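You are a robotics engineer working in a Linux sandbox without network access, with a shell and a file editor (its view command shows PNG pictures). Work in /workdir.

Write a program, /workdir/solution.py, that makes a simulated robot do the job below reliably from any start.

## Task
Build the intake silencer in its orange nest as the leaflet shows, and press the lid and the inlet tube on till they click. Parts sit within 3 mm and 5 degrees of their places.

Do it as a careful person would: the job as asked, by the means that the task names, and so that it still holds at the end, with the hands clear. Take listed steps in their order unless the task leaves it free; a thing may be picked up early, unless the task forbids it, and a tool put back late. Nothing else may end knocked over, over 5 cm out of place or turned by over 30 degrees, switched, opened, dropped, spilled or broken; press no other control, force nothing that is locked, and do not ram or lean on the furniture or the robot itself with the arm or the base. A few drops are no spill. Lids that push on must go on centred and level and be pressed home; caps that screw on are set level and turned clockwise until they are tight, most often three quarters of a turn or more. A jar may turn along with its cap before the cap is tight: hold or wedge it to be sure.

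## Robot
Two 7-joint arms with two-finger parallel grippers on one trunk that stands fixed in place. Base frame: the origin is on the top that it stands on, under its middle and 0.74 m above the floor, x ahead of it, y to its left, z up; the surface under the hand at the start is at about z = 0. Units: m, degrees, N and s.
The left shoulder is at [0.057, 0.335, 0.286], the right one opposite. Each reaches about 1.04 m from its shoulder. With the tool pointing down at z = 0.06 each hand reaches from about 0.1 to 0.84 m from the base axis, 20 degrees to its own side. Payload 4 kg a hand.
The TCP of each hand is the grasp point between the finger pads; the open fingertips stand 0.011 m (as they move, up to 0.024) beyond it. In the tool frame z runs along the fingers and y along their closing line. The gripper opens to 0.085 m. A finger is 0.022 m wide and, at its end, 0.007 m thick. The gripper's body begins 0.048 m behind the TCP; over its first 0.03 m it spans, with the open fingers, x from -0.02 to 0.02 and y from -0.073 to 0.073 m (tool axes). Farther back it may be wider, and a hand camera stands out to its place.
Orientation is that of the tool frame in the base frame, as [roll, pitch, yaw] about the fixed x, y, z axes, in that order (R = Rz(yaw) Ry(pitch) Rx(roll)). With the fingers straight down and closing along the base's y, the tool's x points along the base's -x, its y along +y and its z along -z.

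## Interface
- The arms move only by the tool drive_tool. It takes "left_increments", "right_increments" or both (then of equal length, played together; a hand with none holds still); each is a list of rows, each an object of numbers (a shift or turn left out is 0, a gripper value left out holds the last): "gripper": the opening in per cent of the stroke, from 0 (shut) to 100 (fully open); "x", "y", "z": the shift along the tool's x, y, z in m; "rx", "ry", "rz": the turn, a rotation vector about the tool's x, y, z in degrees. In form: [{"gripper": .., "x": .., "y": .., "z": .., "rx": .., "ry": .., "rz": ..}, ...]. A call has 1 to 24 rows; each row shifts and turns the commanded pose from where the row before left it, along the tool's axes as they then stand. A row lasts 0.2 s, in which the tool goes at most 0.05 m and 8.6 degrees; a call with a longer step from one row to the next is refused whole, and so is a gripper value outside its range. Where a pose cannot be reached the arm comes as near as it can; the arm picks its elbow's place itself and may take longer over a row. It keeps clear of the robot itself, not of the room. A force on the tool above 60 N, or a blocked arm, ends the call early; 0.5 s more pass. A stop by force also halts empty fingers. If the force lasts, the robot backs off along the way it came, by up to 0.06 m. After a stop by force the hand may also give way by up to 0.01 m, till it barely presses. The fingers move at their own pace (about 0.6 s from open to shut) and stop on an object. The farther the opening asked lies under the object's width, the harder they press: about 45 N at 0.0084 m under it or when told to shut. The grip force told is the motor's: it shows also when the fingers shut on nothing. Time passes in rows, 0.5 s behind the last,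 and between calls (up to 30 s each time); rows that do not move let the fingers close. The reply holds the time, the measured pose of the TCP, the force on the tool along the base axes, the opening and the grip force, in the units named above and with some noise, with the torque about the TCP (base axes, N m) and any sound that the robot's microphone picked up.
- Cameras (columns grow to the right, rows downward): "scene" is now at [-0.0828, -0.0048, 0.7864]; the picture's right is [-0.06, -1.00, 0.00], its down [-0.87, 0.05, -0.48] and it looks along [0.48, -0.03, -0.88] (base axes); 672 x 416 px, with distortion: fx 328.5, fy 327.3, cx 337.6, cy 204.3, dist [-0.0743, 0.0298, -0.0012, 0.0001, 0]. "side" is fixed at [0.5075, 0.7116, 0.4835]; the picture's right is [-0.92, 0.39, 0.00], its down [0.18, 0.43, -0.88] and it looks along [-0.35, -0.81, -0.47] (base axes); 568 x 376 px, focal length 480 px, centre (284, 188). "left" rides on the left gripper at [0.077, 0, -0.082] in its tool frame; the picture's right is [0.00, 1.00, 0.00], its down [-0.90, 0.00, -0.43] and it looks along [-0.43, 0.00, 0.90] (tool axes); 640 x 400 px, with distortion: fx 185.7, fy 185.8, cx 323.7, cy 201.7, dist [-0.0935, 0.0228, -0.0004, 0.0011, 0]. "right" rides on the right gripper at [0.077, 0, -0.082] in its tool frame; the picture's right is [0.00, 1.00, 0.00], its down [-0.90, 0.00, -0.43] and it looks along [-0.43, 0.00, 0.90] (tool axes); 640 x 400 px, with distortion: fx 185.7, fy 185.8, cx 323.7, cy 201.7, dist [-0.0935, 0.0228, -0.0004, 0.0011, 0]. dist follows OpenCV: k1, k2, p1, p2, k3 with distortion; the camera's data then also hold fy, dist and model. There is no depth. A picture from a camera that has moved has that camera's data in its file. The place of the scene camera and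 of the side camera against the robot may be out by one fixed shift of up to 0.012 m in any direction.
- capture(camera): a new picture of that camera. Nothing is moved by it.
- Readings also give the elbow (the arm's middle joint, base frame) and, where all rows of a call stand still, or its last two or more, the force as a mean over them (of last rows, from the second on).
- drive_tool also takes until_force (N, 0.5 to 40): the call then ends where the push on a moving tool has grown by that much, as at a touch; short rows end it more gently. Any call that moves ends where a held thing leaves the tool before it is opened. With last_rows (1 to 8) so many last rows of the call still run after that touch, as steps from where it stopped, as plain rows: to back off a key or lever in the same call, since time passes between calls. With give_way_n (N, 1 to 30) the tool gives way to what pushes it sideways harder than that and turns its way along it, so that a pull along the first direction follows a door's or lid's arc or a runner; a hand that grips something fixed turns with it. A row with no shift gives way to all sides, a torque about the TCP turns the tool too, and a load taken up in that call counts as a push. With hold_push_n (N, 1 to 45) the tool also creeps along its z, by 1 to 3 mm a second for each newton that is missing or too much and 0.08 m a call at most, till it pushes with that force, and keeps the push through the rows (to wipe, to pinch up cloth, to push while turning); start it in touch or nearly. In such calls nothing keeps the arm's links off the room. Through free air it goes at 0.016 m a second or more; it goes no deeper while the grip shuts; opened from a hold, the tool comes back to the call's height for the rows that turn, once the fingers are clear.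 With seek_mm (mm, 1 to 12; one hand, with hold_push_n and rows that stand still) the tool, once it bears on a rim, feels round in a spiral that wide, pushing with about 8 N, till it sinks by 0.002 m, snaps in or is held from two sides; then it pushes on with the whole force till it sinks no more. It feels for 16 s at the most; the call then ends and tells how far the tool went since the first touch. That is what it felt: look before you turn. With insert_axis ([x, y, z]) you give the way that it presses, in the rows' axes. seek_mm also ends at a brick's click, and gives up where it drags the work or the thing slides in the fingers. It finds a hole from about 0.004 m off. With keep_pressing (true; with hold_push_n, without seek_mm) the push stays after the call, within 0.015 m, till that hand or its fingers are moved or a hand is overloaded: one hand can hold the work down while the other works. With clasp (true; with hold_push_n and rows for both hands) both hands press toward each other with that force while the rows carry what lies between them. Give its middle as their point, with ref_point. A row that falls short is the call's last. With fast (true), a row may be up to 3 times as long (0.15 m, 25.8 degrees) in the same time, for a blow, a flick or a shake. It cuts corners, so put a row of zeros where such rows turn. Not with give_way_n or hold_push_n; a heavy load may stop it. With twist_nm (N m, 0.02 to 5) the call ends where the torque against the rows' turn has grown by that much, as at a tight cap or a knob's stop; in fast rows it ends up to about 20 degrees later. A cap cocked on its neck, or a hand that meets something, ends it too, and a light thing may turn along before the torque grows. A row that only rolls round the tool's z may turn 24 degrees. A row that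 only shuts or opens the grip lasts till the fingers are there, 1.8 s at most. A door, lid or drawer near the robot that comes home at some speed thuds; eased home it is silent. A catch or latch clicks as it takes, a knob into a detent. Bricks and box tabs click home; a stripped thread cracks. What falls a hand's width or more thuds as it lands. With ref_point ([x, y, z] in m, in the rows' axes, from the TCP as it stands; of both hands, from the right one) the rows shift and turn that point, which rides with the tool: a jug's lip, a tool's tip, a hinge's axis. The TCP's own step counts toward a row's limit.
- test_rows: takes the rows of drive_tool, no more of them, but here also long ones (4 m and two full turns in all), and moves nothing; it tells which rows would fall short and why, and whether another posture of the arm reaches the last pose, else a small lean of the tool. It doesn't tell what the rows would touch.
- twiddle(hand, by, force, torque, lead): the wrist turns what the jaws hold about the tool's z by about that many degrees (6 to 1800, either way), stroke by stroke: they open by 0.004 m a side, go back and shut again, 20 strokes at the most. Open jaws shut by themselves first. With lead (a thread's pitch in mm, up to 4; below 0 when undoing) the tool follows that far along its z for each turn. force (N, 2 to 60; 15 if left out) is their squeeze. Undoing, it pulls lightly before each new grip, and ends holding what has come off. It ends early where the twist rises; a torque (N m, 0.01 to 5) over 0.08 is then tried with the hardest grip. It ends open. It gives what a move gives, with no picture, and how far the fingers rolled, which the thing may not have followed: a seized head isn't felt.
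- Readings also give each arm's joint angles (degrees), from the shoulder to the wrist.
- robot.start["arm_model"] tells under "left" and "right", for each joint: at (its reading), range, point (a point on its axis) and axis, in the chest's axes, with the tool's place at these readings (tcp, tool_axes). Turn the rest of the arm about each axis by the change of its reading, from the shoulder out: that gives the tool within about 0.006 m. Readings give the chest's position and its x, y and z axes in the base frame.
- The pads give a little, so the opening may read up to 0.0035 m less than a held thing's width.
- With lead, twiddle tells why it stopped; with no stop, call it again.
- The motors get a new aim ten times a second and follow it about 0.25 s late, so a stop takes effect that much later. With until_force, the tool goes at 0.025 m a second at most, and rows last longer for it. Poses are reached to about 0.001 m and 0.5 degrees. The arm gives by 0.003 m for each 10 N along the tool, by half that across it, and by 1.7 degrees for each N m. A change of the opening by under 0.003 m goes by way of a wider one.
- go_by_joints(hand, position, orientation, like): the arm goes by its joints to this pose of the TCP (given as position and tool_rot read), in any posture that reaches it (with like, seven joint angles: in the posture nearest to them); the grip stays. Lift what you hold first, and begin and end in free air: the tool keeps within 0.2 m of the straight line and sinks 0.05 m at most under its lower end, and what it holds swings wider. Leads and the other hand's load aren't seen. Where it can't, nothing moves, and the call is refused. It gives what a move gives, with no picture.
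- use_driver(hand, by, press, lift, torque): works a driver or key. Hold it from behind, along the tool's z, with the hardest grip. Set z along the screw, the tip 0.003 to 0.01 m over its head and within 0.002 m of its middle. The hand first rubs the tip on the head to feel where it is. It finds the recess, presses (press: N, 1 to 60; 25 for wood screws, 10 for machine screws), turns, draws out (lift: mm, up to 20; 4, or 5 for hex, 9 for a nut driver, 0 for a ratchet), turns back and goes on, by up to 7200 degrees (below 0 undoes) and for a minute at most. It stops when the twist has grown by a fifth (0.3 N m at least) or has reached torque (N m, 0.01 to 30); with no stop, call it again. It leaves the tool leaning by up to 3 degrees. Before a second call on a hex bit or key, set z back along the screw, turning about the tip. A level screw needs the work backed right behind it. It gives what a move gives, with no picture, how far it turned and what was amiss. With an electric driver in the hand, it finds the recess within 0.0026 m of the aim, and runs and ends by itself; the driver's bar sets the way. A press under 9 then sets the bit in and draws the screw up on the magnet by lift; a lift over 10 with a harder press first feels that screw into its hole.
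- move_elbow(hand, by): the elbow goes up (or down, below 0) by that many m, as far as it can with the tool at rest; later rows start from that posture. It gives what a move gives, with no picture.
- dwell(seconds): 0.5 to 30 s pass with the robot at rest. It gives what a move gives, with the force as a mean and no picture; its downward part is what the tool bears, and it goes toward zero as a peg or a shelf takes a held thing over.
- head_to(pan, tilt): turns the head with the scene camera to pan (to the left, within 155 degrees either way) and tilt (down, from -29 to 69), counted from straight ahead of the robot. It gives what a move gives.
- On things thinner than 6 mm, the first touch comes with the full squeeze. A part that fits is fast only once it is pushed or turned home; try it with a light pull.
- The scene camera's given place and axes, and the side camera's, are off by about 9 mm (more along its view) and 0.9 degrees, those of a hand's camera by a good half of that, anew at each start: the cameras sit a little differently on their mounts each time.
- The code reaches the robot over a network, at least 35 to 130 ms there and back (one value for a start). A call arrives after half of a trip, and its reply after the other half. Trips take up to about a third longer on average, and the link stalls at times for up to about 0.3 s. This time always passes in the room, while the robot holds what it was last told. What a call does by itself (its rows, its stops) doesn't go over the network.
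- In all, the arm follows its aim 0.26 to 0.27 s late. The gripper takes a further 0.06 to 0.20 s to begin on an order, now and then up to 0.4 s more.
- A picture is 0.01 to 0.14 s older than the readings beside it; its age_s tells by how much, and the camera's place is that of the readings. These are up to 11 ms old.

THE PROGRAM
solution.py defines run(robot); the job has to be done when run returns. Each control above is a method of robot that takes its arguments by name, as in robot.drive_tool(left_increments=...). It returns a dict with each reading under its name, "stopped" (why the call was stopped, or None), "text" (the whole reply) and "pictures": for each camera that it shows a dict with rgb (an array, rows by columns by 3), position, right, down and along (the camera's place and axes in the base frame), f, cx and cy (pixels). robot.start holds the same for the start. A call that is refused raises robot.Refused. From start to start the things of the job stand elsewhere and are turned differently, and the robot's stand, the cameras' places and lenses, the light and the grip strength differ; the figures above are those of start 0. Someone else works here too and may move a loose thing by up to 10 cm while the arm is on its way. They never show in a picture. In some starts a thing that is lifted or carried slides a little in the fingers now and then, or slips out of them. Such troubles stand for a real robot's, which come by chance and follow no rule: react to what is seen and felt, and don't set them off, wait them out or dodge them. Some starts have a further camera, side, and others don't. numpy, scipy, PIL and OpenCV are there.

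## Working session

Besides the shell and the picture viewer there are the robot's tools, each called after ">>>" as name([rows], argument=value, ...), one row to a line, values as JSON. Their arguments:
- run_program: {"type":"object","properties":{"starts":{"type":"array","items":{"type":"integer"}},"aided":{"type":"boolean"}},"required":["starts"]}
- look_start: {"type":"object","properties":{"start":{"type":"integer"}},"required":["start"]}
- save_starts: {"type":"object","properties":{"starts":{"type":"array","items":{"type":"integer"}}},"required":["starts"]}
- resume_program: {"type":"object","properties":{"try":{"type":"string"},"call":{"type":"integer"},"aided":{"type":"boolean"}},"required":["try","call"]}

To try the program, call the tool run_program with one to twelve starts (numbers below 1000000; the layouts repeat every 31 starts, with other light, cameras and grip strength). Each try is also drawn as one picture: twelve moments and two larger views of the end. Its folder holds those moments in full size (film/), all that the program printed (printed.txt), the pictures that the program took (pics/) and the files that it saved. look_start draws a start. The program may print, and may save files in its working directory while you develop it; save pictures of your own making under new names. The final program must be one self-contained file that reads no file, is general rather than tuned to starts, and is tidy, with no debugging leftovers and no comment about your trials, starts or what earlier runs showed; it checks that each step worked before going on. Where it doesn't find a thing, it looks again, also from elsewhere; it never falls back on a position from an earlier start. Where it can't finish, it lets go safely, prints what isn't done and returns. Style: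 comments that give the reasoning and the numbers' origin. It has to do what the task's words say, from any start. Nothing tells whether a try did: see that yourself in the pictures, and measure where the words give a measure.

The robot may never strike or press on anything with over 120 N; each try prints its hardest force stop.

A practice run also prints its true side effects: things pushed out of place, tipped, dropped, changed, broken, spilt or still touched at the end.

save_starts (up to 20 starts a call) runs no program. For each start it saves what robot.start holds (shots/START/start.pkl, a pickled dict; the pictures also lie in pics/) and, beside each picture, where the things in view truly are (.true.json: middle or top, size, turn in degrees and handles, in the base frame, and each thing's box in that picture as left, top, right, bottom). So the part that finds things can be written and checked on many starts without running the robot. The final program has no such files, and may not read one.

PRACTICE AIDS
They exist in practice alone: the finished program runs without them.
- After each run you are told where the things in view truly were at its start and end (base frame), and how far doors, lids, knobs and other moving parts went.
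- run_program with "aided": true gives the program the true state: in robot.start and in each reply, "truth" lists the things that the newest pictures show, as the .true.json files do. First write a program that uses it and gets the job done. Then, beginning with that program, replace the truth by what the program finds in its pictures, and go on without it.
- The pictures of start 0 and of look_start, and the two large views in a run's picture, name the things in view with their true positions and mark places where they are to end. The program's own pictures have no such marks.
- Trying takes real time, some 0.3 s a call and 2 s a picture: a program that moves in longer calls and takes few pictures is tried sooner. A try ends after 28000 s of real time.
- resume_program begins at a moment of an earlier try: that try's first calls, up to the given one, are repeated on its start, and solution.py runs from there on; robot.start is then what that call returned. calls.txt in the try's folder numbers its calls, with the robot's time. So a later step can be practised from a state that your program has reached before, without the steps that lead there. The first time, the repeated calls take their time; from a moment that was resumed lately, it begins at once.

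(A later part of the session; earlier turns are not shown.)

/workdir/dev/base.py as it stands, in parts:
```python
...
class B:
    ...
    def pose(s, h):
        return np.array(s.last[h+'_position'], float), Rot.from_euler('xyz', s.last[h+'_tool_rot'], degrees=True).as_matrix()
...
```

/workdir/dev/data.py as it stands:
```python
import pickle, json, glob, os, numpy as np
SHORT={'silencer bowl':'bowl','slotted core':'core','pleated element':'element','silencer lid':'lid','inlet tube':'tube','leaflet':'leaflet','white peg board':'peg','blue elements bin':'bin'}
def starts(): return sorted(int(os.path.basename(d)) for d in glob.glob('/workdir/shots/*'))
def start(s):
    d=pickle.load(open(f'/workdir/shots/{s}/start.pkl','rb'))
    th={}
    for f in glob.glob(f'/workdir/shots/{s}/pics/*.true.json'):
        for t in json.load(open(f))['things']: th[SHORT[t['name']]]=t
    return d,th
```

View /tmp/a.png

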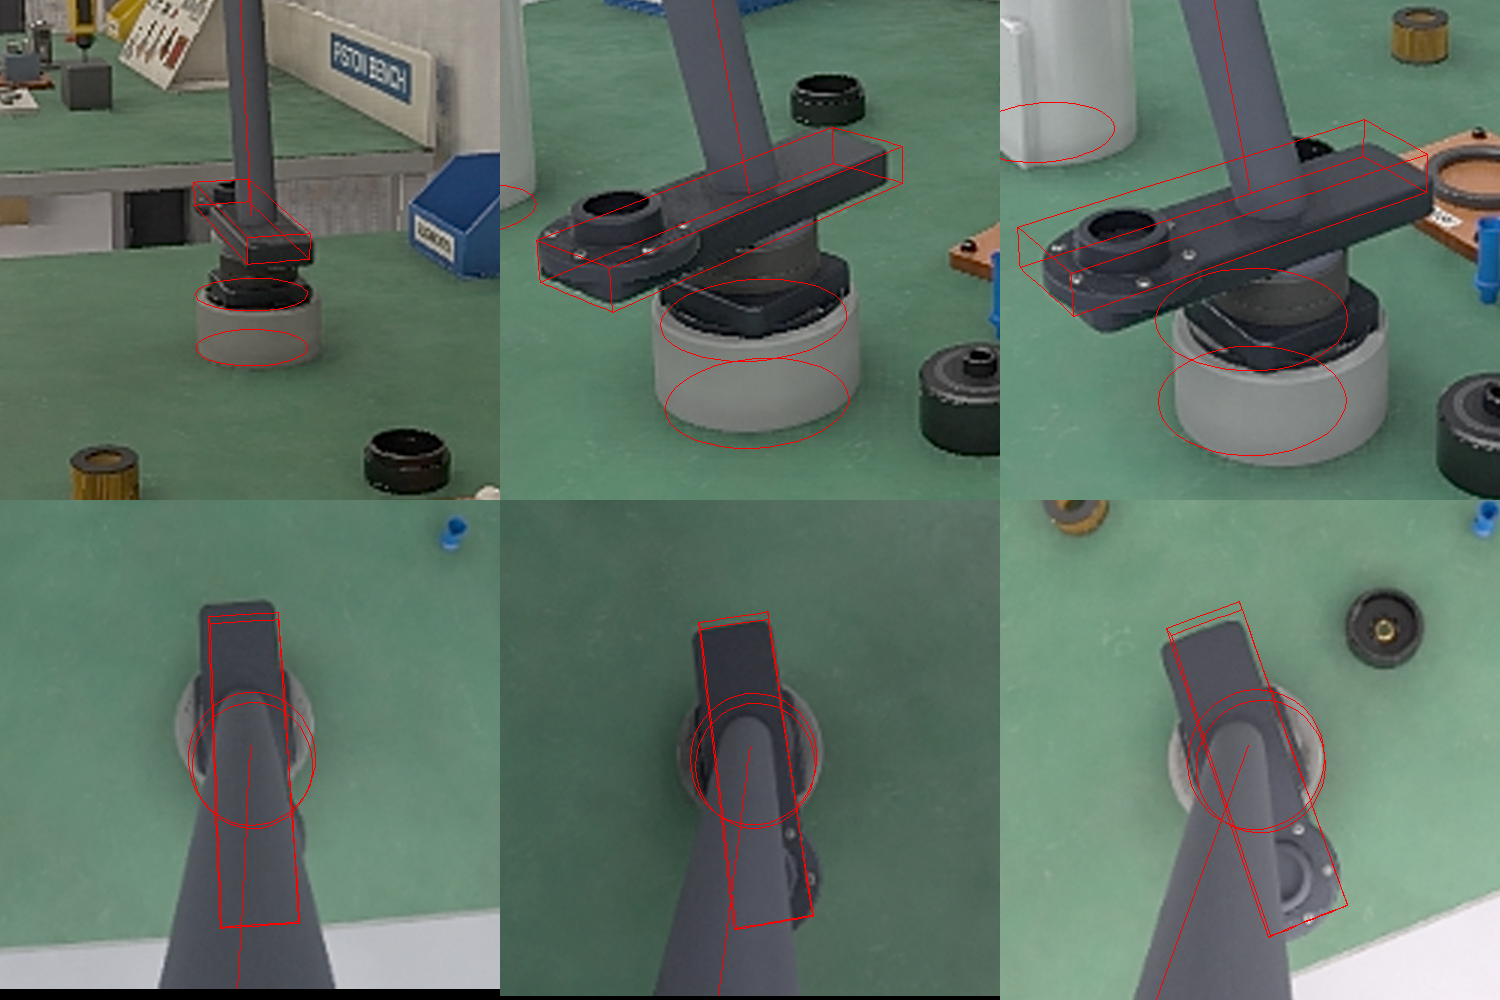

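```bash
mkdir -p /workdir/src; cd /workdir/src; cat > a_geometry.py <<'E'
"""Builds the intake silencer in its nest: bowl, core, element, lid, inlet tube.

The head camera finds the nest, the leaflet and the wall. Each hand camera is calibrated on the
nest and then measures the parts, which are all bodies of revolution. Every move is first played
through on a model of the arm and the bench. Each part goes round one loop (look, grip, carry,
feel into place, look) until a picture shows it seated, so a part that was moved, slid or fell is
simply found again. Lengths are in metres and angles in radians unless a name says otherwise.
"""
import copy
import itertools
from collections import namedtuple

import cv2
import numpy as np
from scipy.spatial.transform import Rotation

MM = 1e-3
DEG = np.pi / 180
UP = np.array([0.0, 0.0, 1.0])
HANDS = ('left', 'right')


class Stuck(Exception):
    """The job cannot go on."""


class Upset(Exception):
    """A step went wrong in a way that a fresh look and another attempt may mend."""


# ------------------------------------------------------------------------------------ geometry

def norm(v):
    return np.linalg.norm(v, axis=-1)


def unit(v):
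    return v / np.maximum(norm(v), 1e-12)[..., None]


def heading(angle):
    return np.stack([np.cos(angle), np.sin(angle), np.zeros_like(angle)], -1)


def spin(angle):
    """Matrix of a turn about the vertical."""
    return Rotation.from_rotvec(UP * angle).as_matrix()


def wrap(angle):
    return (angle + np.pi) % (2 * np.pi) - np.pi


def angle_between(a, b):
    return np.arccos(np.clip((unit(a) * unit(b)).sum(-1), -1, 1))


def ramp(value, low, high):
    return np.clip((value - low) / (high - low), 0, 1)


def grid(*axes):
    """Every combination of the given values, one to a row."""
    return np.stack(np.meshgrid(*axes, indexing='ij'), -1).reshape(-1, len(axes)).astype(float)


def tool_axes(pose):
    """Tool axes (as columns) of poses [x, y, z, yaw, lean].

    The fingers always close along a level line, so five numbers are enough. At yaw 0 the camera
    is on the robot's side of the hand; a positive lean tips the hand so that the camera is on top.
    """
    out, lean = heading(pose[..., 3]), pose[..., 4, None]
    x = -out * np.cos(lean) + UP * np.sin(lean)
    z = -out * np.sin(lean) - UP * np.cos(lean)
    return np.stack([x, np.cross(z, x), z], -1)


class Block:
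    """A convex solid, given by outward normals and a point on each face."""

    def __init__(self, normals, points, margin=0.0):
        self.normals = np.array(normals, float)
        self.offsets = (self.normals * np.array(points, float)).sum(1) + margin

    def distance(self, points):
        return (points @ self.normals.T - self.offsets).max(-1)


def box(origin, yaw, low, high, margin=0.0):
    axes = spin(yaw).T
    corners = origin + np.array([low] * 3 + [high] * 3) @ axes
    return Block(np.r_[-axes, axes], corners, margin)


class Cylinder:
    """A rod from foot to top, or a sleeve if it has a bore."""

    def __init__(self, foot, top, radius, bore=-1.0, margin=0.0):
        self.foot, along = np.array(foot, float), np.subtract(top, foot)
        self.axis, self.length = unit(along), norm(along)
        self.radius, self.bore, self.margin = radius, bore, margin

    def distance(self, points):
        offset = points - self.foot
        along = offset @ self.axis
        across = np.sqrt(np.maximum((offset * offset).sum(-1) - along * along, 0))
        side = np.maximum(across - self.radius, self.bore - across)
        end = np.maximum(-along, along - self.length)
        outside = np.hypot(np.maximum(side, 0), np.maximum(end, 0))
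        return outside + np.minimum(np.maximum(side, end), 0) - self.margin


def clearance(solids, points):
    return np.minimum.reduce([solid.distance(points) for solid in solids])


E
cat > b_view.py <<'E'
# ------------------------------------------------------------------------------------ pictures

GREEN, ORANGE, AMBER, BLUE, WHITE, DARK = range(6)
BENCH_COLOUR = np.float32([0.65, 1.0, 0.77])  # red, green and blue of the mat under neutral light


class View:
    """One picture with its camera, its colours sorted into the materials of the job."""

    def __init__(self, data):
        self.focal = np.array([data['f'], data.get('fy', data['f'])])
        self.centre = np.array([data['cx'], data['cy']])
        self.lens = np.array(data.get('dist', np.zeros(5)), float)
        self.position = np.array(data['position'], float)
        self.axes = Rotation.from_matrix(np.c_[data['right'], data['down'], data['along']]).as_matrix()
        self.usable = np.ones(data['rgb'].shape[:2], np.float32)

        # The mat fills most of any picture, so it serves as the reference for exposure and colour
        # cast. The pedestal keeps the noise of dark pictures from turning into colour.
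        rgb = cv2.GaussianBlur(data['rgb'].astype(np.float32), (0, 0), 0.5)
        mat = (rgb[..., 1] > 1.2 * rgb[..., 0]) & (rgb[..., 1] > 1.05 * rgb[..., 2])
        reference = np.median(rgb[mat] if mat.mean() > 0.02 else rgb.reshape(-1, 3), axis=0)
        level = reference[1] + 1
        balance = (level * BENCH_COLOUR + 10) / (reference + 10)
        rgb = np.maximum((rgb + 10) * balance - 10, 0) / level
        self.tone = np.sqrt(rgb + 0.05)
        light = rgb.mean(-1)
        red = (rgb[..., 0] - rgb[..., 1]) / (light + 0.15)
        blue = (rgb[..., 2] - rgb[..., 1]) / (light + 0.15)
        grey = ramp(red, -0.2, -0.1) * ramp(red, 0.3, 0.15) * ramp(blue, 0.4, 0.2) * ramp(blue, -0.4, -0.25)
        self.materials = np.stack([
            ramp(red, -0.08, -0.18) * ramp(blue, 0.05, -0.03) * ramp(light, 0.25, 0.4),
            ramp(red, 0.15, 0.35) * ramp(blue + red, -0.1, 0.1) * ramp(light, 0.3, 0.5),
            ramp(red, -0.05, 0.1) * ramp(blue + red, 0.1, -0.1) * ramp(blue, -0.15, -0.3),
            ramp(blue, 0.15, 0.4) * ramp(red, -0.1, -0.25),
            grey * ramp(light, 0.8, 1.15),
            np.maximum(grey * ramp(light, 1.0, 0.7), ramp(rgb.max(-1), 0.5, 0.3)),
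        ], -1).astype(np.float32)

    def remounted(self, mount):
        """The same picture with the camera shifted and turned by mount, in its own axes."""
        view = copy.copy(self)
        view.position = self.position + self.axes @ mount[:3]
        view.axes = self.axes @ Rotation.from_rotvec(mount[3:]).as_matrix()
        return view

    def project(self, points):
        local = (points - self.position) @ self.axes
        depth = np.maximum(local[..., 2], 1e-3)
        x, y = local[..., 0] / depth, local[..., 1] / depth
        k1, k2, p1, p2, k3 = self.lens
        r2 = np.minimum(x * x + y * y, 6.0)  # beyond the picture's corners the lens model folds back
        radial = 1 + r2 * (k1 + r2 * (k2 + r2 * k3))
        bent = np.stack([x * (radial + 2 * p1 * y + 2 * p2 * x) + p2 * r2,
                         y * (radial + 2 * p1 * y + 2 * p2 * x) + p1 * r2], -1)
        return np.clip(bent * self.focal + self.centre, -2000, 2000)

    def on_level(self, pixels, height):
        """Where the rays through these pixels meet a level plane."""
        flat = ((np.reshape(pixels, (-1, 1, 2)) - self.centre) / self.focal).astype(float)
        flat = cv2.undistortPointsIter(flat, np.eye(3), self.lens, None, None, (3, 30, 1e-7))[:, 0]
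        rays = np.c_[flat, np.ones(len(flat))] @ self.axes.T
        return self.position + rays * (height - self.position[2]) / np.minimum(rays[:, 2:], -1e-3)

    def plan_view(self, image, corner, size, step):
        """An image of this view laid on the level plane through corner; rows run along x."""
        cells = grid(np.arange(size), np.arange(size), [0]).reshape(size, size, 3)
        return sample(image, self.project(corner + step * cells))


def sample(image, pixels, method=cv2.INTER_LINEAR):
    """Values of an image at pixels of any array shape; zero outside the picture."""
    flat = pixels.reshape(-1, 2).astype(np.float32)
    padded = np.pad(flat, ((0, 1024 - len(flat) % 1024), (0, 0))).reshape(-1, 1024, 2)
    layers = np.atleast_3d(image)
    values = np.dstack([cv2.remap(np.ascontiguousarray(layers[..., i:i + 4]), padded, None, method)
                        for i in range(0, layers.shape[2], 4)])
    return values.reshape(-1, layers.shape[2])[:len(flat)].reshape(pixels.shape[:-1] + image.shape[2:])


def find_edges(view, points, tangents, reach):
    """The colour edge nearest to each model point: its pixel, its normal and whether it was found."""
    pixels = view.project(points)
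    along = unit(view.project(points + 0.1 * MM * tangents) - pixels)
    normals = along[:, ::-1] * [1, -1]
    steps = np.arange(-reach - 0.75, reach + 0.8, 0.25)
    line = pixels[:, None] + steps[:, None] * normals[:, None]
    tones = np.mean([sample(view.tone, line + side * along[:, None], cv2.INTER_CUBIC) for side in (-0.7, 0, 0.7)], 0)
    strength, steps = norm(tones[:, 4:] - tones[:, :-4]), steps[2:-2]
    before, here, after = strength[:, :-2], strength[:, 1:-1], strength[:, 2:]
    peaks = here * (here >= before) * (here > after) * np.exp(-0.5 * (steps[1:-1] / reach) ** 2)
    best = np.arange(len(points)), peaks.argmax(1)
    vertex = 0.5 * (after - before)[best] / np.maximum((2 * here - before - after)[best], 1e-6)
    shift = steps[1:-1][best[1]] + 0.25 * np.clip(vertex, -0.5, 0.5)
    found = (peaks[best] > 0.035) & (sample(view.usable, pixels) > 0.99)  # 0.035: about twice the grain
    return pixels + shift[:, None] * normals, normals, found


def fit_edges(guess, spread, place, outline, reaches):
    """Adjusts some numbers until a model's edges lie on the edges in the pictures.

    place(x) gives the views and the model's origin and axes; outline(view, origin, axes) gives the
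    points and tangents, in the model's axes, that a view should show. spread is how far each number
    may be off. Returns the numbers and the share of the outline that has an edge within 0.7 pixel.
    """
    x = np.array(guess, float)
    for reach in reaches:
        views, origin, axes = place(x)
        marks, total = [], 0
        for view in views:
            points, tangents = outline(view, origin, axes)
            world = origin + points @ axes.T
            pixels, normals, found = find_edges(view, world, tangents @ axes.T, reach)
            marks.append((points[found], pixels[found], normals[found]))
            total += (sample(view.usable, view.project(world)) > 0.99).sum()

        def misses(trial):
            views, origin, axes = place(trial)
            return np.concatenate([((view.project(origin + points @ axes.T) - pixels) * normals).sum(1)
                                   for view, (points, pixels, normals) in zip(views, marks)])

        miss = misses(x)
        slopes = np.stack([(misses(x + 1e-3 * step) - miss) / 1e-3 for step in np.diag(spread)], 1)
        for _ in range(4):
            weighted = slopes.T / (1 + (4 * miss / reach) ** 2)  # Cauchy weights drop foreign edges
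            x = x - spread * np.linalg.solve(weighted @ slopes + np.eye(len(x)), weighted @ miss + (x - guess) / spread)
            miss = misses(x)
    return x, (np.abs(miss) < 0.7).sum() / max(total, 20)


E
cat > c_bench.py <<'E'
# ----------------------------------------------------------------------------------- the bench

# The nest, measured from the middle of its ring with x toward the wall and the label in front.
PLATE_LOW, PLATE_HIGH = np.array([-58, -60, 0]) * MM, np.array([50, 60, 10]) * MM
PLATE_TOP = PLATE_HIGH[2]
RING_BORE, RING_RADIUS, RING_TOP = 28.6 * MM, 37 * MM, 17.5 * MM
# The peg board is no part of the silencer, but parts may stand on it or close beside it.
BOARD_LOW, BOARD_HIGH = np.array([-60, -30, 0]) * MM, np.array([60, 30, 12]) * MM
# The leaflet: an A3 sheet on a wedge, measured from the middle of its lower edge.
LEAFLET_WIDTH, LEAFLET_DEPTH, LEAFLET_SLOPE = 0.42, 0.193, 60 * DEG

Spot = namedtuple('Spot', 'origin yaw')


def match_flat(view, centre, reach, height, pattern, yaws):
    """Best place of a flat pattern within reach of centre, and its score (1 is a perfect match).

    pattern(x, y) gives pairs of a material and the weight that it has at these points.
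    """
    step, half = 3 * MM, 30
    size = 2 * (int(reach / step) + half) + 1
    corner = np.array([centre[0], centre[1], height]) - step * (size // 2) * np.array([1, 1, 0])
    plan = view.plan_view(view.materials * view.usable[..., None], corner, size, step)
    cells = step * grid(np.arange(-half, half + 1), np.arange(-half, half + 1), [0])
    best = (-1.0, None)
    for yaw in yaws:
        x, y, _ = (cells @ spin(yaw)).T.reshape(3, 2 * half + 1, 2 * half + 1)
        score = sum(cv2.matchTemplate(plan[..., material], weights.astype(np.float32), cv2.TM_CCORR)
                    for material, weights in pattern(x, y))
        row, column = np.unravel_index(score.argmax(), score.shape)
        if score.max() > best[0]:
            best = (score.max(), Spot((corner + step * np.array([row + half, column + half, 0])) * [1, 1, 0], yaw))
    return best[1], best[0]


def outside_rectangle(x, y, low, high):
    return np.maximum.reduce([low[0] - x, x - high[0], low[1] - y, y - high[1]])


def share(region):
    return region / region.sum()


def nest_pattern(x, y):
    """Orange with a dark ring and a label. The mat all round tells it from the leaflet's pictures."""
    out, radius = outside_rectangle(x, y, PLATE_LOW, PLATE_HIGH), np.hypot(x, y)
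    ring = (radius > RING_BORE) & (radius < RING_RADIUS)
    label = (x < -42 * MM) & (x > -54 * MM) & (np.abs(y) < 26 * MM)
    around = share((out > 2 * MM) & (out < 14 * MM))
    return [(ORANGE, 0.5 * share((out < 0) & ~ring & ~label) - 0.2 * share(ring) - 0.1 * share(label) - 0.3 * around),
            (DARK, 0.1 * share(ring)), (GREEN, 0.4 * around - 0.4 * share(out < 0))]


def board_pattern(x, y):
    out = outside_rectangle(x, y, BOARD_LOW, BOARD_HIGH)
    around = share((out > 2 * MM) & (out < 12 * MM))
    return [(WHITE, 0.7 * share(out < 0) - 0.7 * around), (GREEN, 0.3 * around - 0.3 * share(out < 0))]


def rectangle_outline(camera, low, high):
    """The top edges of a slab whose sides are turned away from the camera: these are sharp."""
    points, tangents = [], []
    for axis, corner, sign in ((0, low, -1), (0, high, 1), (1, low, -1), (1, high, 1)):
        if sign * (camera[axis] - corner[axis]) < 0:
            edge = np.linspace(low + 10 * MM, high - 10 * MM, 20)
            edge[:, axis], edge[:, 2] = corner[axis], high[2]
            points.append(edge)
            tangents.append(np.tile(np.eye(3)[1 - axis], (20, 1)))
    return np.concatenate(points), np.concatenate(tangents)


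def nest_outline(view, origin, axes):
    """The plate's rim and the two edges of the ring against the orange."""
    camera = (view.position - origin) @ axes
    out = heading(np.linspace(0, 2 * np.pi, 72, endpoint=False))
    facing = out @ camera
    pieces = [rectangle_outline(camera, PLATE_LOW, PLATE_HIGH)]
    for radius in (RING_RADIUS, RING_BORE):
        hidden_wall = out[facing < radius] if radius == RING_RADIUS else out[facing < radius]
        level = RING_TOP if radius == RING_RADIUS else PLATE_TOP
        pieces.append((radius * hidden_wall + level * UP, np.cross(UP, hidden_wall)))
    return tuple(np.concatenate(piece) for piece in zip(*pieces))


def board_outline(view, origin, axes):
    return rectangle_outline((view.position - origin) @ axes, BOARD_LOW, BOARD_HIGH)


def find_leaflet(view, nest):
    """Matches the leaflet's two rows of orange pictures on pale paper, behind the nest."""
    columns = np.array([-0.153, -0.051, 0.051, 0.153])
    pictures = np.r_[grid(columns, [0.2]), grid(columns[:3], [0.052]), grid([0.12, 0.19], [0.035, 0.1])]
    paper = np.r_[grid(np.linspace(-0.2, 0.2, 11), [0.008, 0.15]), grid([-0.102, 0], [0.052, 0.2]),
                  grid([-0.2], [0.05, 0.1, 0.2, 0.25])]
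    mat = grid(np.linspace(-0.2, 0.2, 11), [-0.012])

    def on_sheet(marks):
        across, up = marks.T
        return np.c_[np.where(up > 0, up * np.cos(LEAFLET_SLOPE), up), -across, np.maximum(up, 0) * np.sin(LEAFLET_SLOPE)]

    maps = cv2.GaussianBlur(view.materials, (0, 0), 2)
    maps[..., ORANGE] = cv2.GaussianBlur(np.maximum(view.materials[..., ORANGE], view.materials[..., AMBER]), (0, 0), 4)
    origins = nest.origin + grid(np.arange(0.05, 0.4, 0.008), np.arange(-0.45, 0.45, 0.008), [0]) @ spin(nest.yaw).T
    best = (-1.0, None)
    for yaw in nest.yaw + DEG * np.arange(-30, 31, 3):
        score = sum(weight * sample(maps[..., material], view.project(origins[:, None] + on_sheet(marks) @ spin(yaw).T)).mean(1)
                    for marks, material, weight in ((pictures, ORANGE, 0.5), (paper, WHITE, 0.3), (mat, GREEN, 0.2)))
        if score.max() > best[0]:
            best = (score.max(), Spot(origins[score.argmax()], yaw))
    return best[1], best[0]


def find_mat(view, nest):
    """Outline of the bench top: the convex hull of the green that reaches up to the nest."""
    step, size = 5 * MM, 400
    corner = nest.origin - step * (size // 2) * np.array([1, 1, 0])
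    green = (view.plan_view(view.materials[..., GREEN], corner, size, step) > 0.5).astype(np.uint8)
    _, labels = cv2.connectedComponents(cv2.morphologyEx(green, cv2.MORPH_OPEN, np.ones((3, 3))))
    near = labels[size // 2 - 60:size // 2 + 60, size // 2 - 60:size // 2 + 60]
    cells = np.argwhere(np.isin(labels, near[near > 0]))
    hull = cv2.convexHull(cells.astype(np.int32))[:, 0]
    return corner + step * np.c_[hull, np.zeros(len(hull))]


def find_wall(mat, nest):
    """The wall stands on the longest side of the mat that lies behind the nest."""
    yaws = nest.yaw + DEG * np.arange(-20, 20.5, 0.5)
    depth, across = mat @ heading(yaws).T, mat @ heading(yaws + np.pi / 2).T
    touching = depth > depth.max(0) - 0.012
    length = np.where(touching, across, -9).max(0) - np.where(touching, across, 9).min(0)
    best = (length - 0.1 * np.abs(yaws - nest.yaw)).argmax()
    return Spot(heading(yaws[best]) * depth[:, best].max(), yaws[best])


E
cat > /workdir/dev/t_bench.py <<'E'
import sys,time; sys.path.insert(0,'/workdir/dev')
from data import *
src=''.join(open('/workdir/src/'+f).read() for f in ('a_geometry.py','b_view.py','c_bench.py')); exec(src)
ims=[]; out={}
for s in starts():
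    d,th=start(s); t=time.time(); v=View(d['pictures']['scene'])
    nest,sc=match_flat(v,(0.42,0),0.45,PLATE_TOP,nest_pattern,DEG*np.arange(0,360,15))
    nest,sc=match_flat(v,nest.origin,0.02,PLATE_TOP,nest_pattern,nest.yaw+DEG*np.arange(-12,13,3))
    board,bs=match_flat(v,nest.origin,0.4,0.012,board_pattern,DEG*np.arange(0,180,10))
    lf,ls=find_leaflet(v,nest); mat=find_mat(v,nest); wall=find_wall(mat,nest)
    ly=np.radians(th['leaflet']['yaw']+90); lo=np.array(th['leaflet']['centre'])*[1,1,0]-0.0965*heading(ly)
    be=(board.origin-th['peg']['centre'])[:2]*1000
    print(s,'nest',np.round(nest.origin[:2],3),round(wrap(nest.yaw)/DEG),round(sc,2),'| board',np.round(be),round(bs,2),'| leaf',np.round((lf.origin-lo)[:2]*1000-be),round(wrap(lf.yaw-ly)/DEG),round(ls,2),'| wall',round(norm(wall.origin),3),round(wrap(wall.yaw)/DEG), 'behind nest',round((wall.origin-nest.origin)@heading(wall.yaw),3),round(time.time()-t,1))
    out[s]=dict(nest=(nest.origin-np.r_[be/1000,0],nest.yaw),wall=(wall.origin-np.r_[be/1000,0],wall.yaw),leaflet=(lo,ly),mat=mat)
    if s in (0,2,12,23,28,85,7,25,1003):
        col=np.float32([[0,120,0],[255,120,0],[255,255,0],[0,80,255],[255,255,255],[110,0,110]])
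        ims.append(np.clip(v.materials@col,0,255).astype(np.uint8))
pickle.dump(out,open('/workdir/dev/bench.pkl','wb'))
cv2.imwrite('/tmp/a.png',np.vstack([np.hstack(ims[i:i+3]) for i in (0,3,6)])[...,::-1])
E
python3 /workdir/dev/t_bench.py
```

```text
0 nest [0.294 0.057] 0 0.75 | board [22. 11.] 0.91 | leaf [-1.  1.] -1 0.63 | wall 0.734 0 behind nest 0.44 2.1
1 nest [ 0.306 -0.012] 0 0.72 | board [-16.  -8.] 0.88 | leaf [-1.  2.] 2 0.57 | wall 0.731 2 behind nest 0.426 2.0
2 nest [0.549 0.048] -90 0.75 | board [-6. 17.] 0.96 | leaf [ 1. -1.] 0 0.49 | wall 0.468 -77 behind nest 0.387 1.6
3 nest [0.288 0.006] 0 0.75 | board [19.  1.] 0.83 | leaf [10.  1.] -1 0.64 | wall 0.738 0 behind nest 0.45 1.9
4 nest [0.288 0.057] 0 0.72 | board [16. -1.] 0.78 | leaf [9. 0.] 1 0.66 | wall 0.743 0 behind nest 0.455 1.6
5 nest [0.327 0.102] 0 0.65 | board [ 8. -0.] 0.77 | leaf [1. 1.] 1 0.61 | wall 0.775 0 behind nest 0.447 1.6
6 nest [0.264 0.051] 0 0.75 | board [-8. -1.] 0.86 | leaf [5. 0.] 1 0.66 | wall 0.704 0 behind nest 0.44 1.6
7 nest [0.648 0.045] -87 0.57 | board [-1. 14.] 0.95 | leaf [-1.  6.] -1 0.51 | wall 0.464 -82 behind nest 0.425 1.8
8 nest [ 0.231 -0.063] 0 0.63 | board [  9. -15.] 0.82 | leaf [10.  3.] -2 0.61 | wall 0.68 0 behind nest 0.45 1.5
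9 nest [0.312 0.051] 0 0.73 | board [-13.  -1.] 0.85 | leaf [ 3. -4.] 0 0.63 | wall 0.746 -1 behind nest 0.435 1.6
10 nest [ 0.318 -0.102] 0 0.8 | board [-1. -1.] 0.89 | leaf [-1.  2.] 0 0.66 | wall 0.756 0 behind nest 0.439 1.5
11 nest [0.27  0.039] 0 0.71 | board [ -5. -16.] 0.81 | leaf [ 3. -5.] 0 0.65 | wall 0.71 -1 behind nest 0.441 1.6
12 nest [0.423 0.024] 93 0.66 | board [31.  5.] 0.78 | leaf [-1. 10.] 0 0.53 | wall 0.516 82 behind nest 0.436 1.8
13 nest [0.417 0.033] 90 0.71 | board [19. 11.] 0.84 | leaf [8. 8.] 1 0.52 | wall 0.526 80 behind nest 0.425 1.6
14 nest [ 0.315 -0.006] 0 0.64 | board [ -7. -11.] 0.73 | leaf [ 5. -1.] -1 0.63 | wall 0.765 0 behind nest 0.45 1.6
15 nest [0.294 0.093] 0 0.75 | board [22. -6.] 0.87 | leaf [7. 5.] 1 0.62 | wall 0.741 0 behind nest 0.446 1.9
16 nest [0.267 0.051] 0 0.75 | board [-2.  2.] 0.86 | leaf [ 3. -1.] 1 0.66 | wall 0.707 0 behind nest 0.44 1.6
17 nest [0.21  0.087] 0 0.76 | board [ -9. -15.] 0.9 | leaf [ 3. 10.] 0 0.62 | wall 0.652 0 behind nest 0.441 1.6
18 nest [0.327 0.045] 0 0.76 | board [ 5. -1.] 0.87 | leaf [4. 4.] -1 0.58 | wall 0.762 0 behind nest 0.435 1.6
19 nest [0.306 0.072] 0 0.8 | board [-16.  20.] 0.89 | leaf [2. 5.] 1 0.65 | wall 0.736 0 behind nest 0.43 1.7
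20 nest [0.327 0.006] 0 0.71 | board [8. 4.] 0.84 | leaf [-3. -2.] 3 0.62 | wall 0.768 0 behind nest 0.441 1.5
21 nest [ 0.309 -0.042] 0 0.65 | board [-16.  15.] 0.91 | leaf [ 1. -7.] 0 0.54 | wall 0.732 0 behind nest 0.422 1.9
22 nest [ 0.303 -0.054] 0 0.71 | board [-16.  -3.] 0.89 | leaf [-2. -0.] -1 0.61 | wall 0.738 0 behind nest 0.435 1.6
23 nest [0.33  0.066] 0 0.51 | board [12. 14.] 0.73 | leaf [ 8. 12.] 0 0.74 | wall 0.78 0 behind nest 0.45 1.6
24 nest [ 0.222 -0.051] 0 0.71 | board [ 0. -0.] 0.88 | leaf [10. -0.] -1 0.61 | wall 0.662 0 behind nest 0.44 1.7
25 nest [0.39  0.018] 90 0.75 | board [-14.  -1.] 0.94 | leaf [11.  1.] 0 0.61 | wall 0.504 75 behind nest 0.389 1.6
26 nest [0.309 0.054] 0 0.6 | board [-11.   4.] 0.78 | leaf [ 6. -3.] 2 0.57 | wall 0.752 0 behind nest 0.442 1.6
27 nest [0.309 0.045] 0 0.67 | board [-13.  -4.] 0.84 | leaf [1. 5.] 0 0.6 | wall 0.744 0 behind nest 0.435 1.6Traceback (most recent call last):
  File "/workdir/dev/t_bench.py", line 12, in <module>
    be=(board.origin-th['peg']['centre'])[:2]*1000
                     ~~^^^^^^^
KeyError: 'peg'
```

View /tmp/a.png

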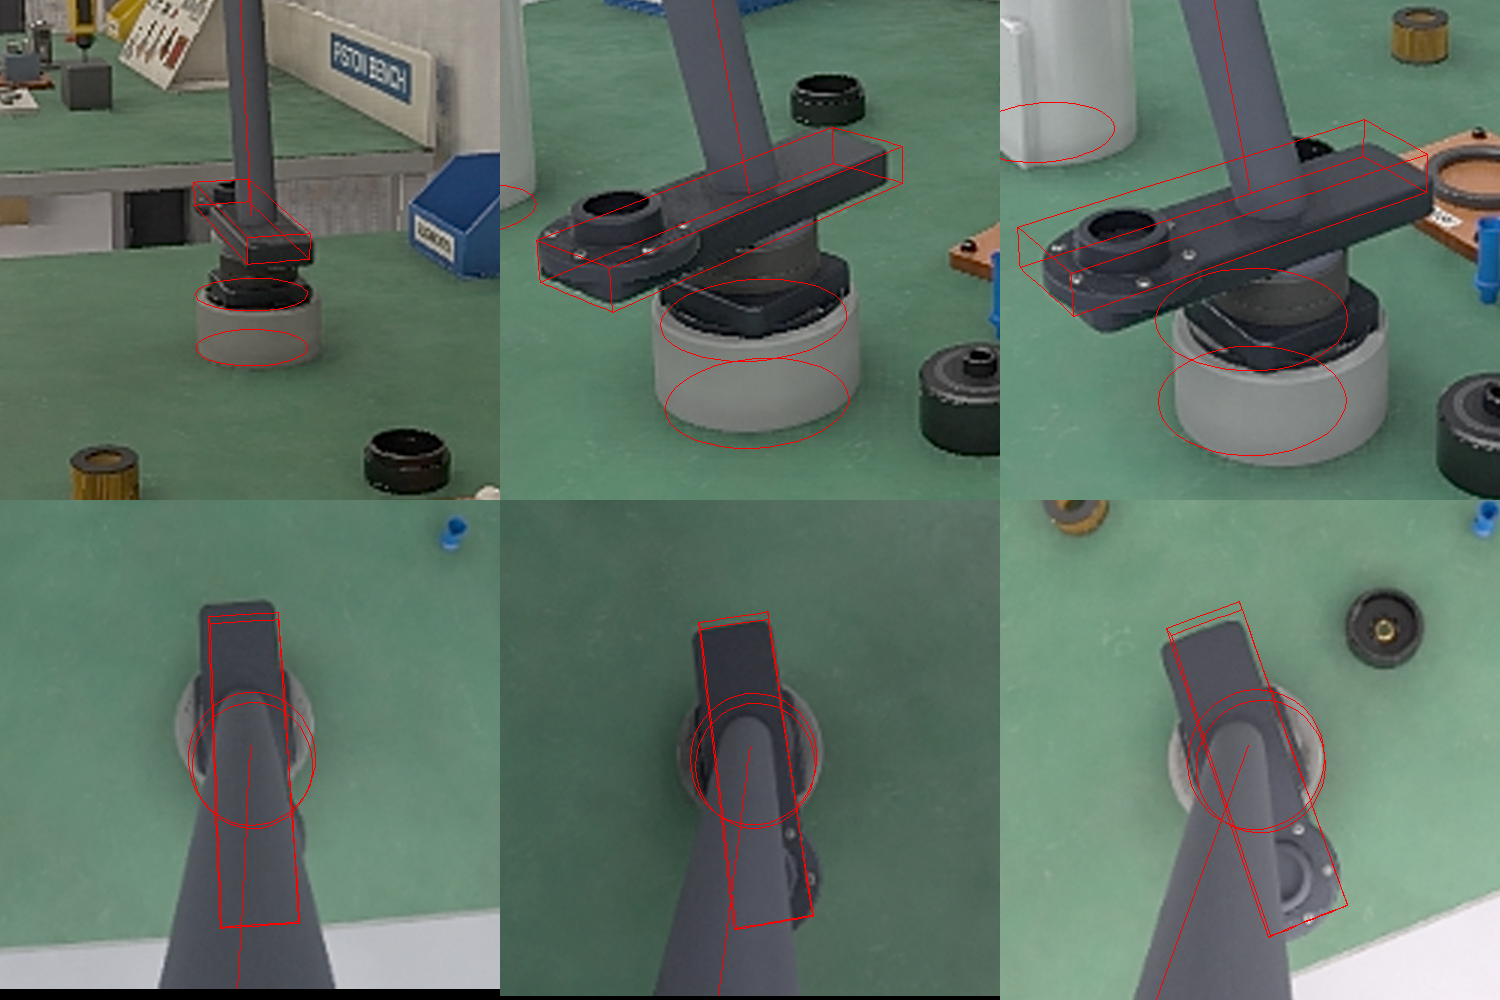

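```bash
cd /workdir/src; python3 - <<'E'
s=open('c_bench.py').read()
i=s.index('def find_wall'); s=s[:i]
open('c_bench.py','w').write(s)
t=open('/workdir/dev/t_bench.py').read()
t=t.replace("wall=find_wall(mat,nest)","wall=Spot(heading(nest.yaw)*(mat@heading(nest.yaw)).max(),nest.yaw)").replace("be=(board.origin-th['peg']['centre'])[:2]*1000","be=(board.origin-th['peg']['centre'])[:2]*1000 if 'peg' in th else np.zeros(2)").replace("    print(s,","    if s>27 or s in (2,7,12,13,25): print(s,")
open('/workdir/dev/t_bench.py','w').write(t)
E
python3 /workdir/dev/t_bench.py
```

```text
2 nest [0.549 0.048] -90 0.75 | board [-6. 17.] 0.96 | leaf [ 1. -1.] 0 0.49 | wall 0.392 -90 behind nest 0.44 1.6
7 nest [0.648 0.045] -87 0.57 | board [-1. 14.] 0.95 | leaf [-1.  6.] -1 0.51 | wall 0.416 -87 behind nest 0.427 1.6
12 nest [0.423 0.024] 93 0.66 | board [31.  5.] 0.78 | leaf [-1. 10.] 0 0.53 | wall 0.468 93 behind nest 0.466 2.1
13 nest [0.417 0.033] 90 0.71 | board [19. 11.] 0.84 | leaf [8. 8.] 1 0.52 | wall 0.468 90 behind nest 0.435 1.7
25 nest [0.39  0.018] 90 0.75 | board [-14.  -1.] 0.94 | leaf [11.  1.] 0 0.61 | wall 0.443 90 behind nest 0.425 1.6
28 nest [ 0.276 -0.099] 0 0.76 | board [0. 0.] 0.85 | leaf [12.  3.] 0 0.67 | wall 0.726 0 behind nest 0.45 1.8
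29 nest [0.267 0.111] 0 0.73 | board [-8.  6.] 0.87 | leaf [ 4. -0.] -1 0.58 | wall 0.717 0 behind nest 0.45 1.6
30 nest [0.339 0.111] 0 0.71 | board [14.  9.] 0.83 | leaf [7. 1.] 0 0.61 | wall 0.779 0 behind nest 0.44 2.3
31 nest [0.258 0.051] 0 0.72 | board [-14.   2.] 0.89 | leaf [ 7. -4.] -1 0.59 | wall 0.693 0 behind nest 0.435 1.6
32 nest [ 0.336 -0.003] 0 0.64 | board [17. -5.] 0.74 | leaf [ 4. -0.] 2 0.6 | wall 0.791 0 behind nest 0.455 1.9
33 nest [0.567 0.024] -90 0.67 | board [12. -7.] 0.9 | leaf [ 9. -1.] 0 0.54 | wall 0.421 -90 behind nest 0.445 1.5
38 nest [0.657 0.024] -87 0.53 | board [ 5. -7.] 0.9 | leaf [11. -2.] -1 0.5 | wall 0.45 -87 behind nest 0.439 1.6
43 nest [0.411 0.021] 93 0.74 | board [10.  5.] 0.9 | leaf [ 1. -2.] 0 0.53 | wall 0.462 93 behind nest 0.463 1.9
44 nest [0.39 0.03] 90 0.7 | board [-14.  11.] 0.93 | leaf [14.  5.] 1 0.53 | wall 0.465 90 behind nest 0.435 1.7
54 nest [0.318 0.042] 0 0.74 | board [-9. -7.] 0.89 | leaf [ 9. -7.] 0 0.62 | wall 0.763 0 behind nest 0.445 1.9
55 nest [ 0.228 -0.048] 0 0.75 | board [ 9. -3.] 0.83 | leaf [7. 6.] 2 0.68 | wall 0.683 0 behind nest 0.455 1.6
56 nest [0.393 0.033] 87 0.68 | board [-11.  11.] 0.9 | leaf [13.  2.] 0 0.6 | wall 0.489 87 behind nest 0.435 1.6
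57 nest [0.312 0.042] 0 0.77 | board [-8. -5.] 0.84 | leaf [-2.  2.] -1 0.61 | wall 0.752 0 behind nest 0.44 1.6
85 nest [0.345 0.051] 0 0.62 | board [27.  2.] 0.87 | leaf [-0.  9.] 0 0.63 | wall 0.8 0 behind nest 0.455 1.6
88 nest [0.33  0.063] 0 0.7 | board [ 7. 13.] 0.83 | leaf [ 9. -3.] -1 0.63 | wall 0.775 0 behind nest 0.445 2.0
116 nest [0.312 0.054] 0 0.73 | board [-6.  5.] 0.88 | leaf [-8.  1.] 3 0.59 | wall 0.757 0 behind nest 0.445 1.9
119 nest [0.33  0.039] 0 0.51 | board [ 10. -17.] 0.67 | leaf [14. -5.] -1 0.66 | wall 0.79 0 behind nest 0.46 1.6
1001 nest [0.321 0.051] 0 0.66 | board [-7.  2.] 0.88 | leaf [-2. -7.] 0 0.54 | wall 0.766 0 behind nest 0.445 1.8
1002 nest [ 0.309 -0.09 ] 0 0.68 | board [-10.  11.] 0.83 | leaf [-1.  2.] 0 0.64 | wall 0.749 0 behind nest 0.44 1.7
1003 nest [0.27  0.057] 0 0.72 | board [-5.  2.] 0.82 | leaf [11. -5.] 0 0.66 | wall 0.725 0 behind nest 0.455 1.6
1004 nest [0.384 0.003] 90 0.71 | board [-29. -16.] 0.97 | leaf [22.  3.] 0 0.51 | wall 0.428 90 behind nest 0.425 1.8
1005 nest [0.402 0.009] 90 0.7 | board [ -2. -10.] 0.91 | leaf [-2. -3.] 1 0.53 | wall 0.439 90 behind nest 0.43 1.5
1006 nest [0.312 0.015] 0 0.7 | board [-10.  19.] 0.88 | leaf [ 5. -2.] -1 0.6 | wall 0.747 0 behind nest 0.435 1.5
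```

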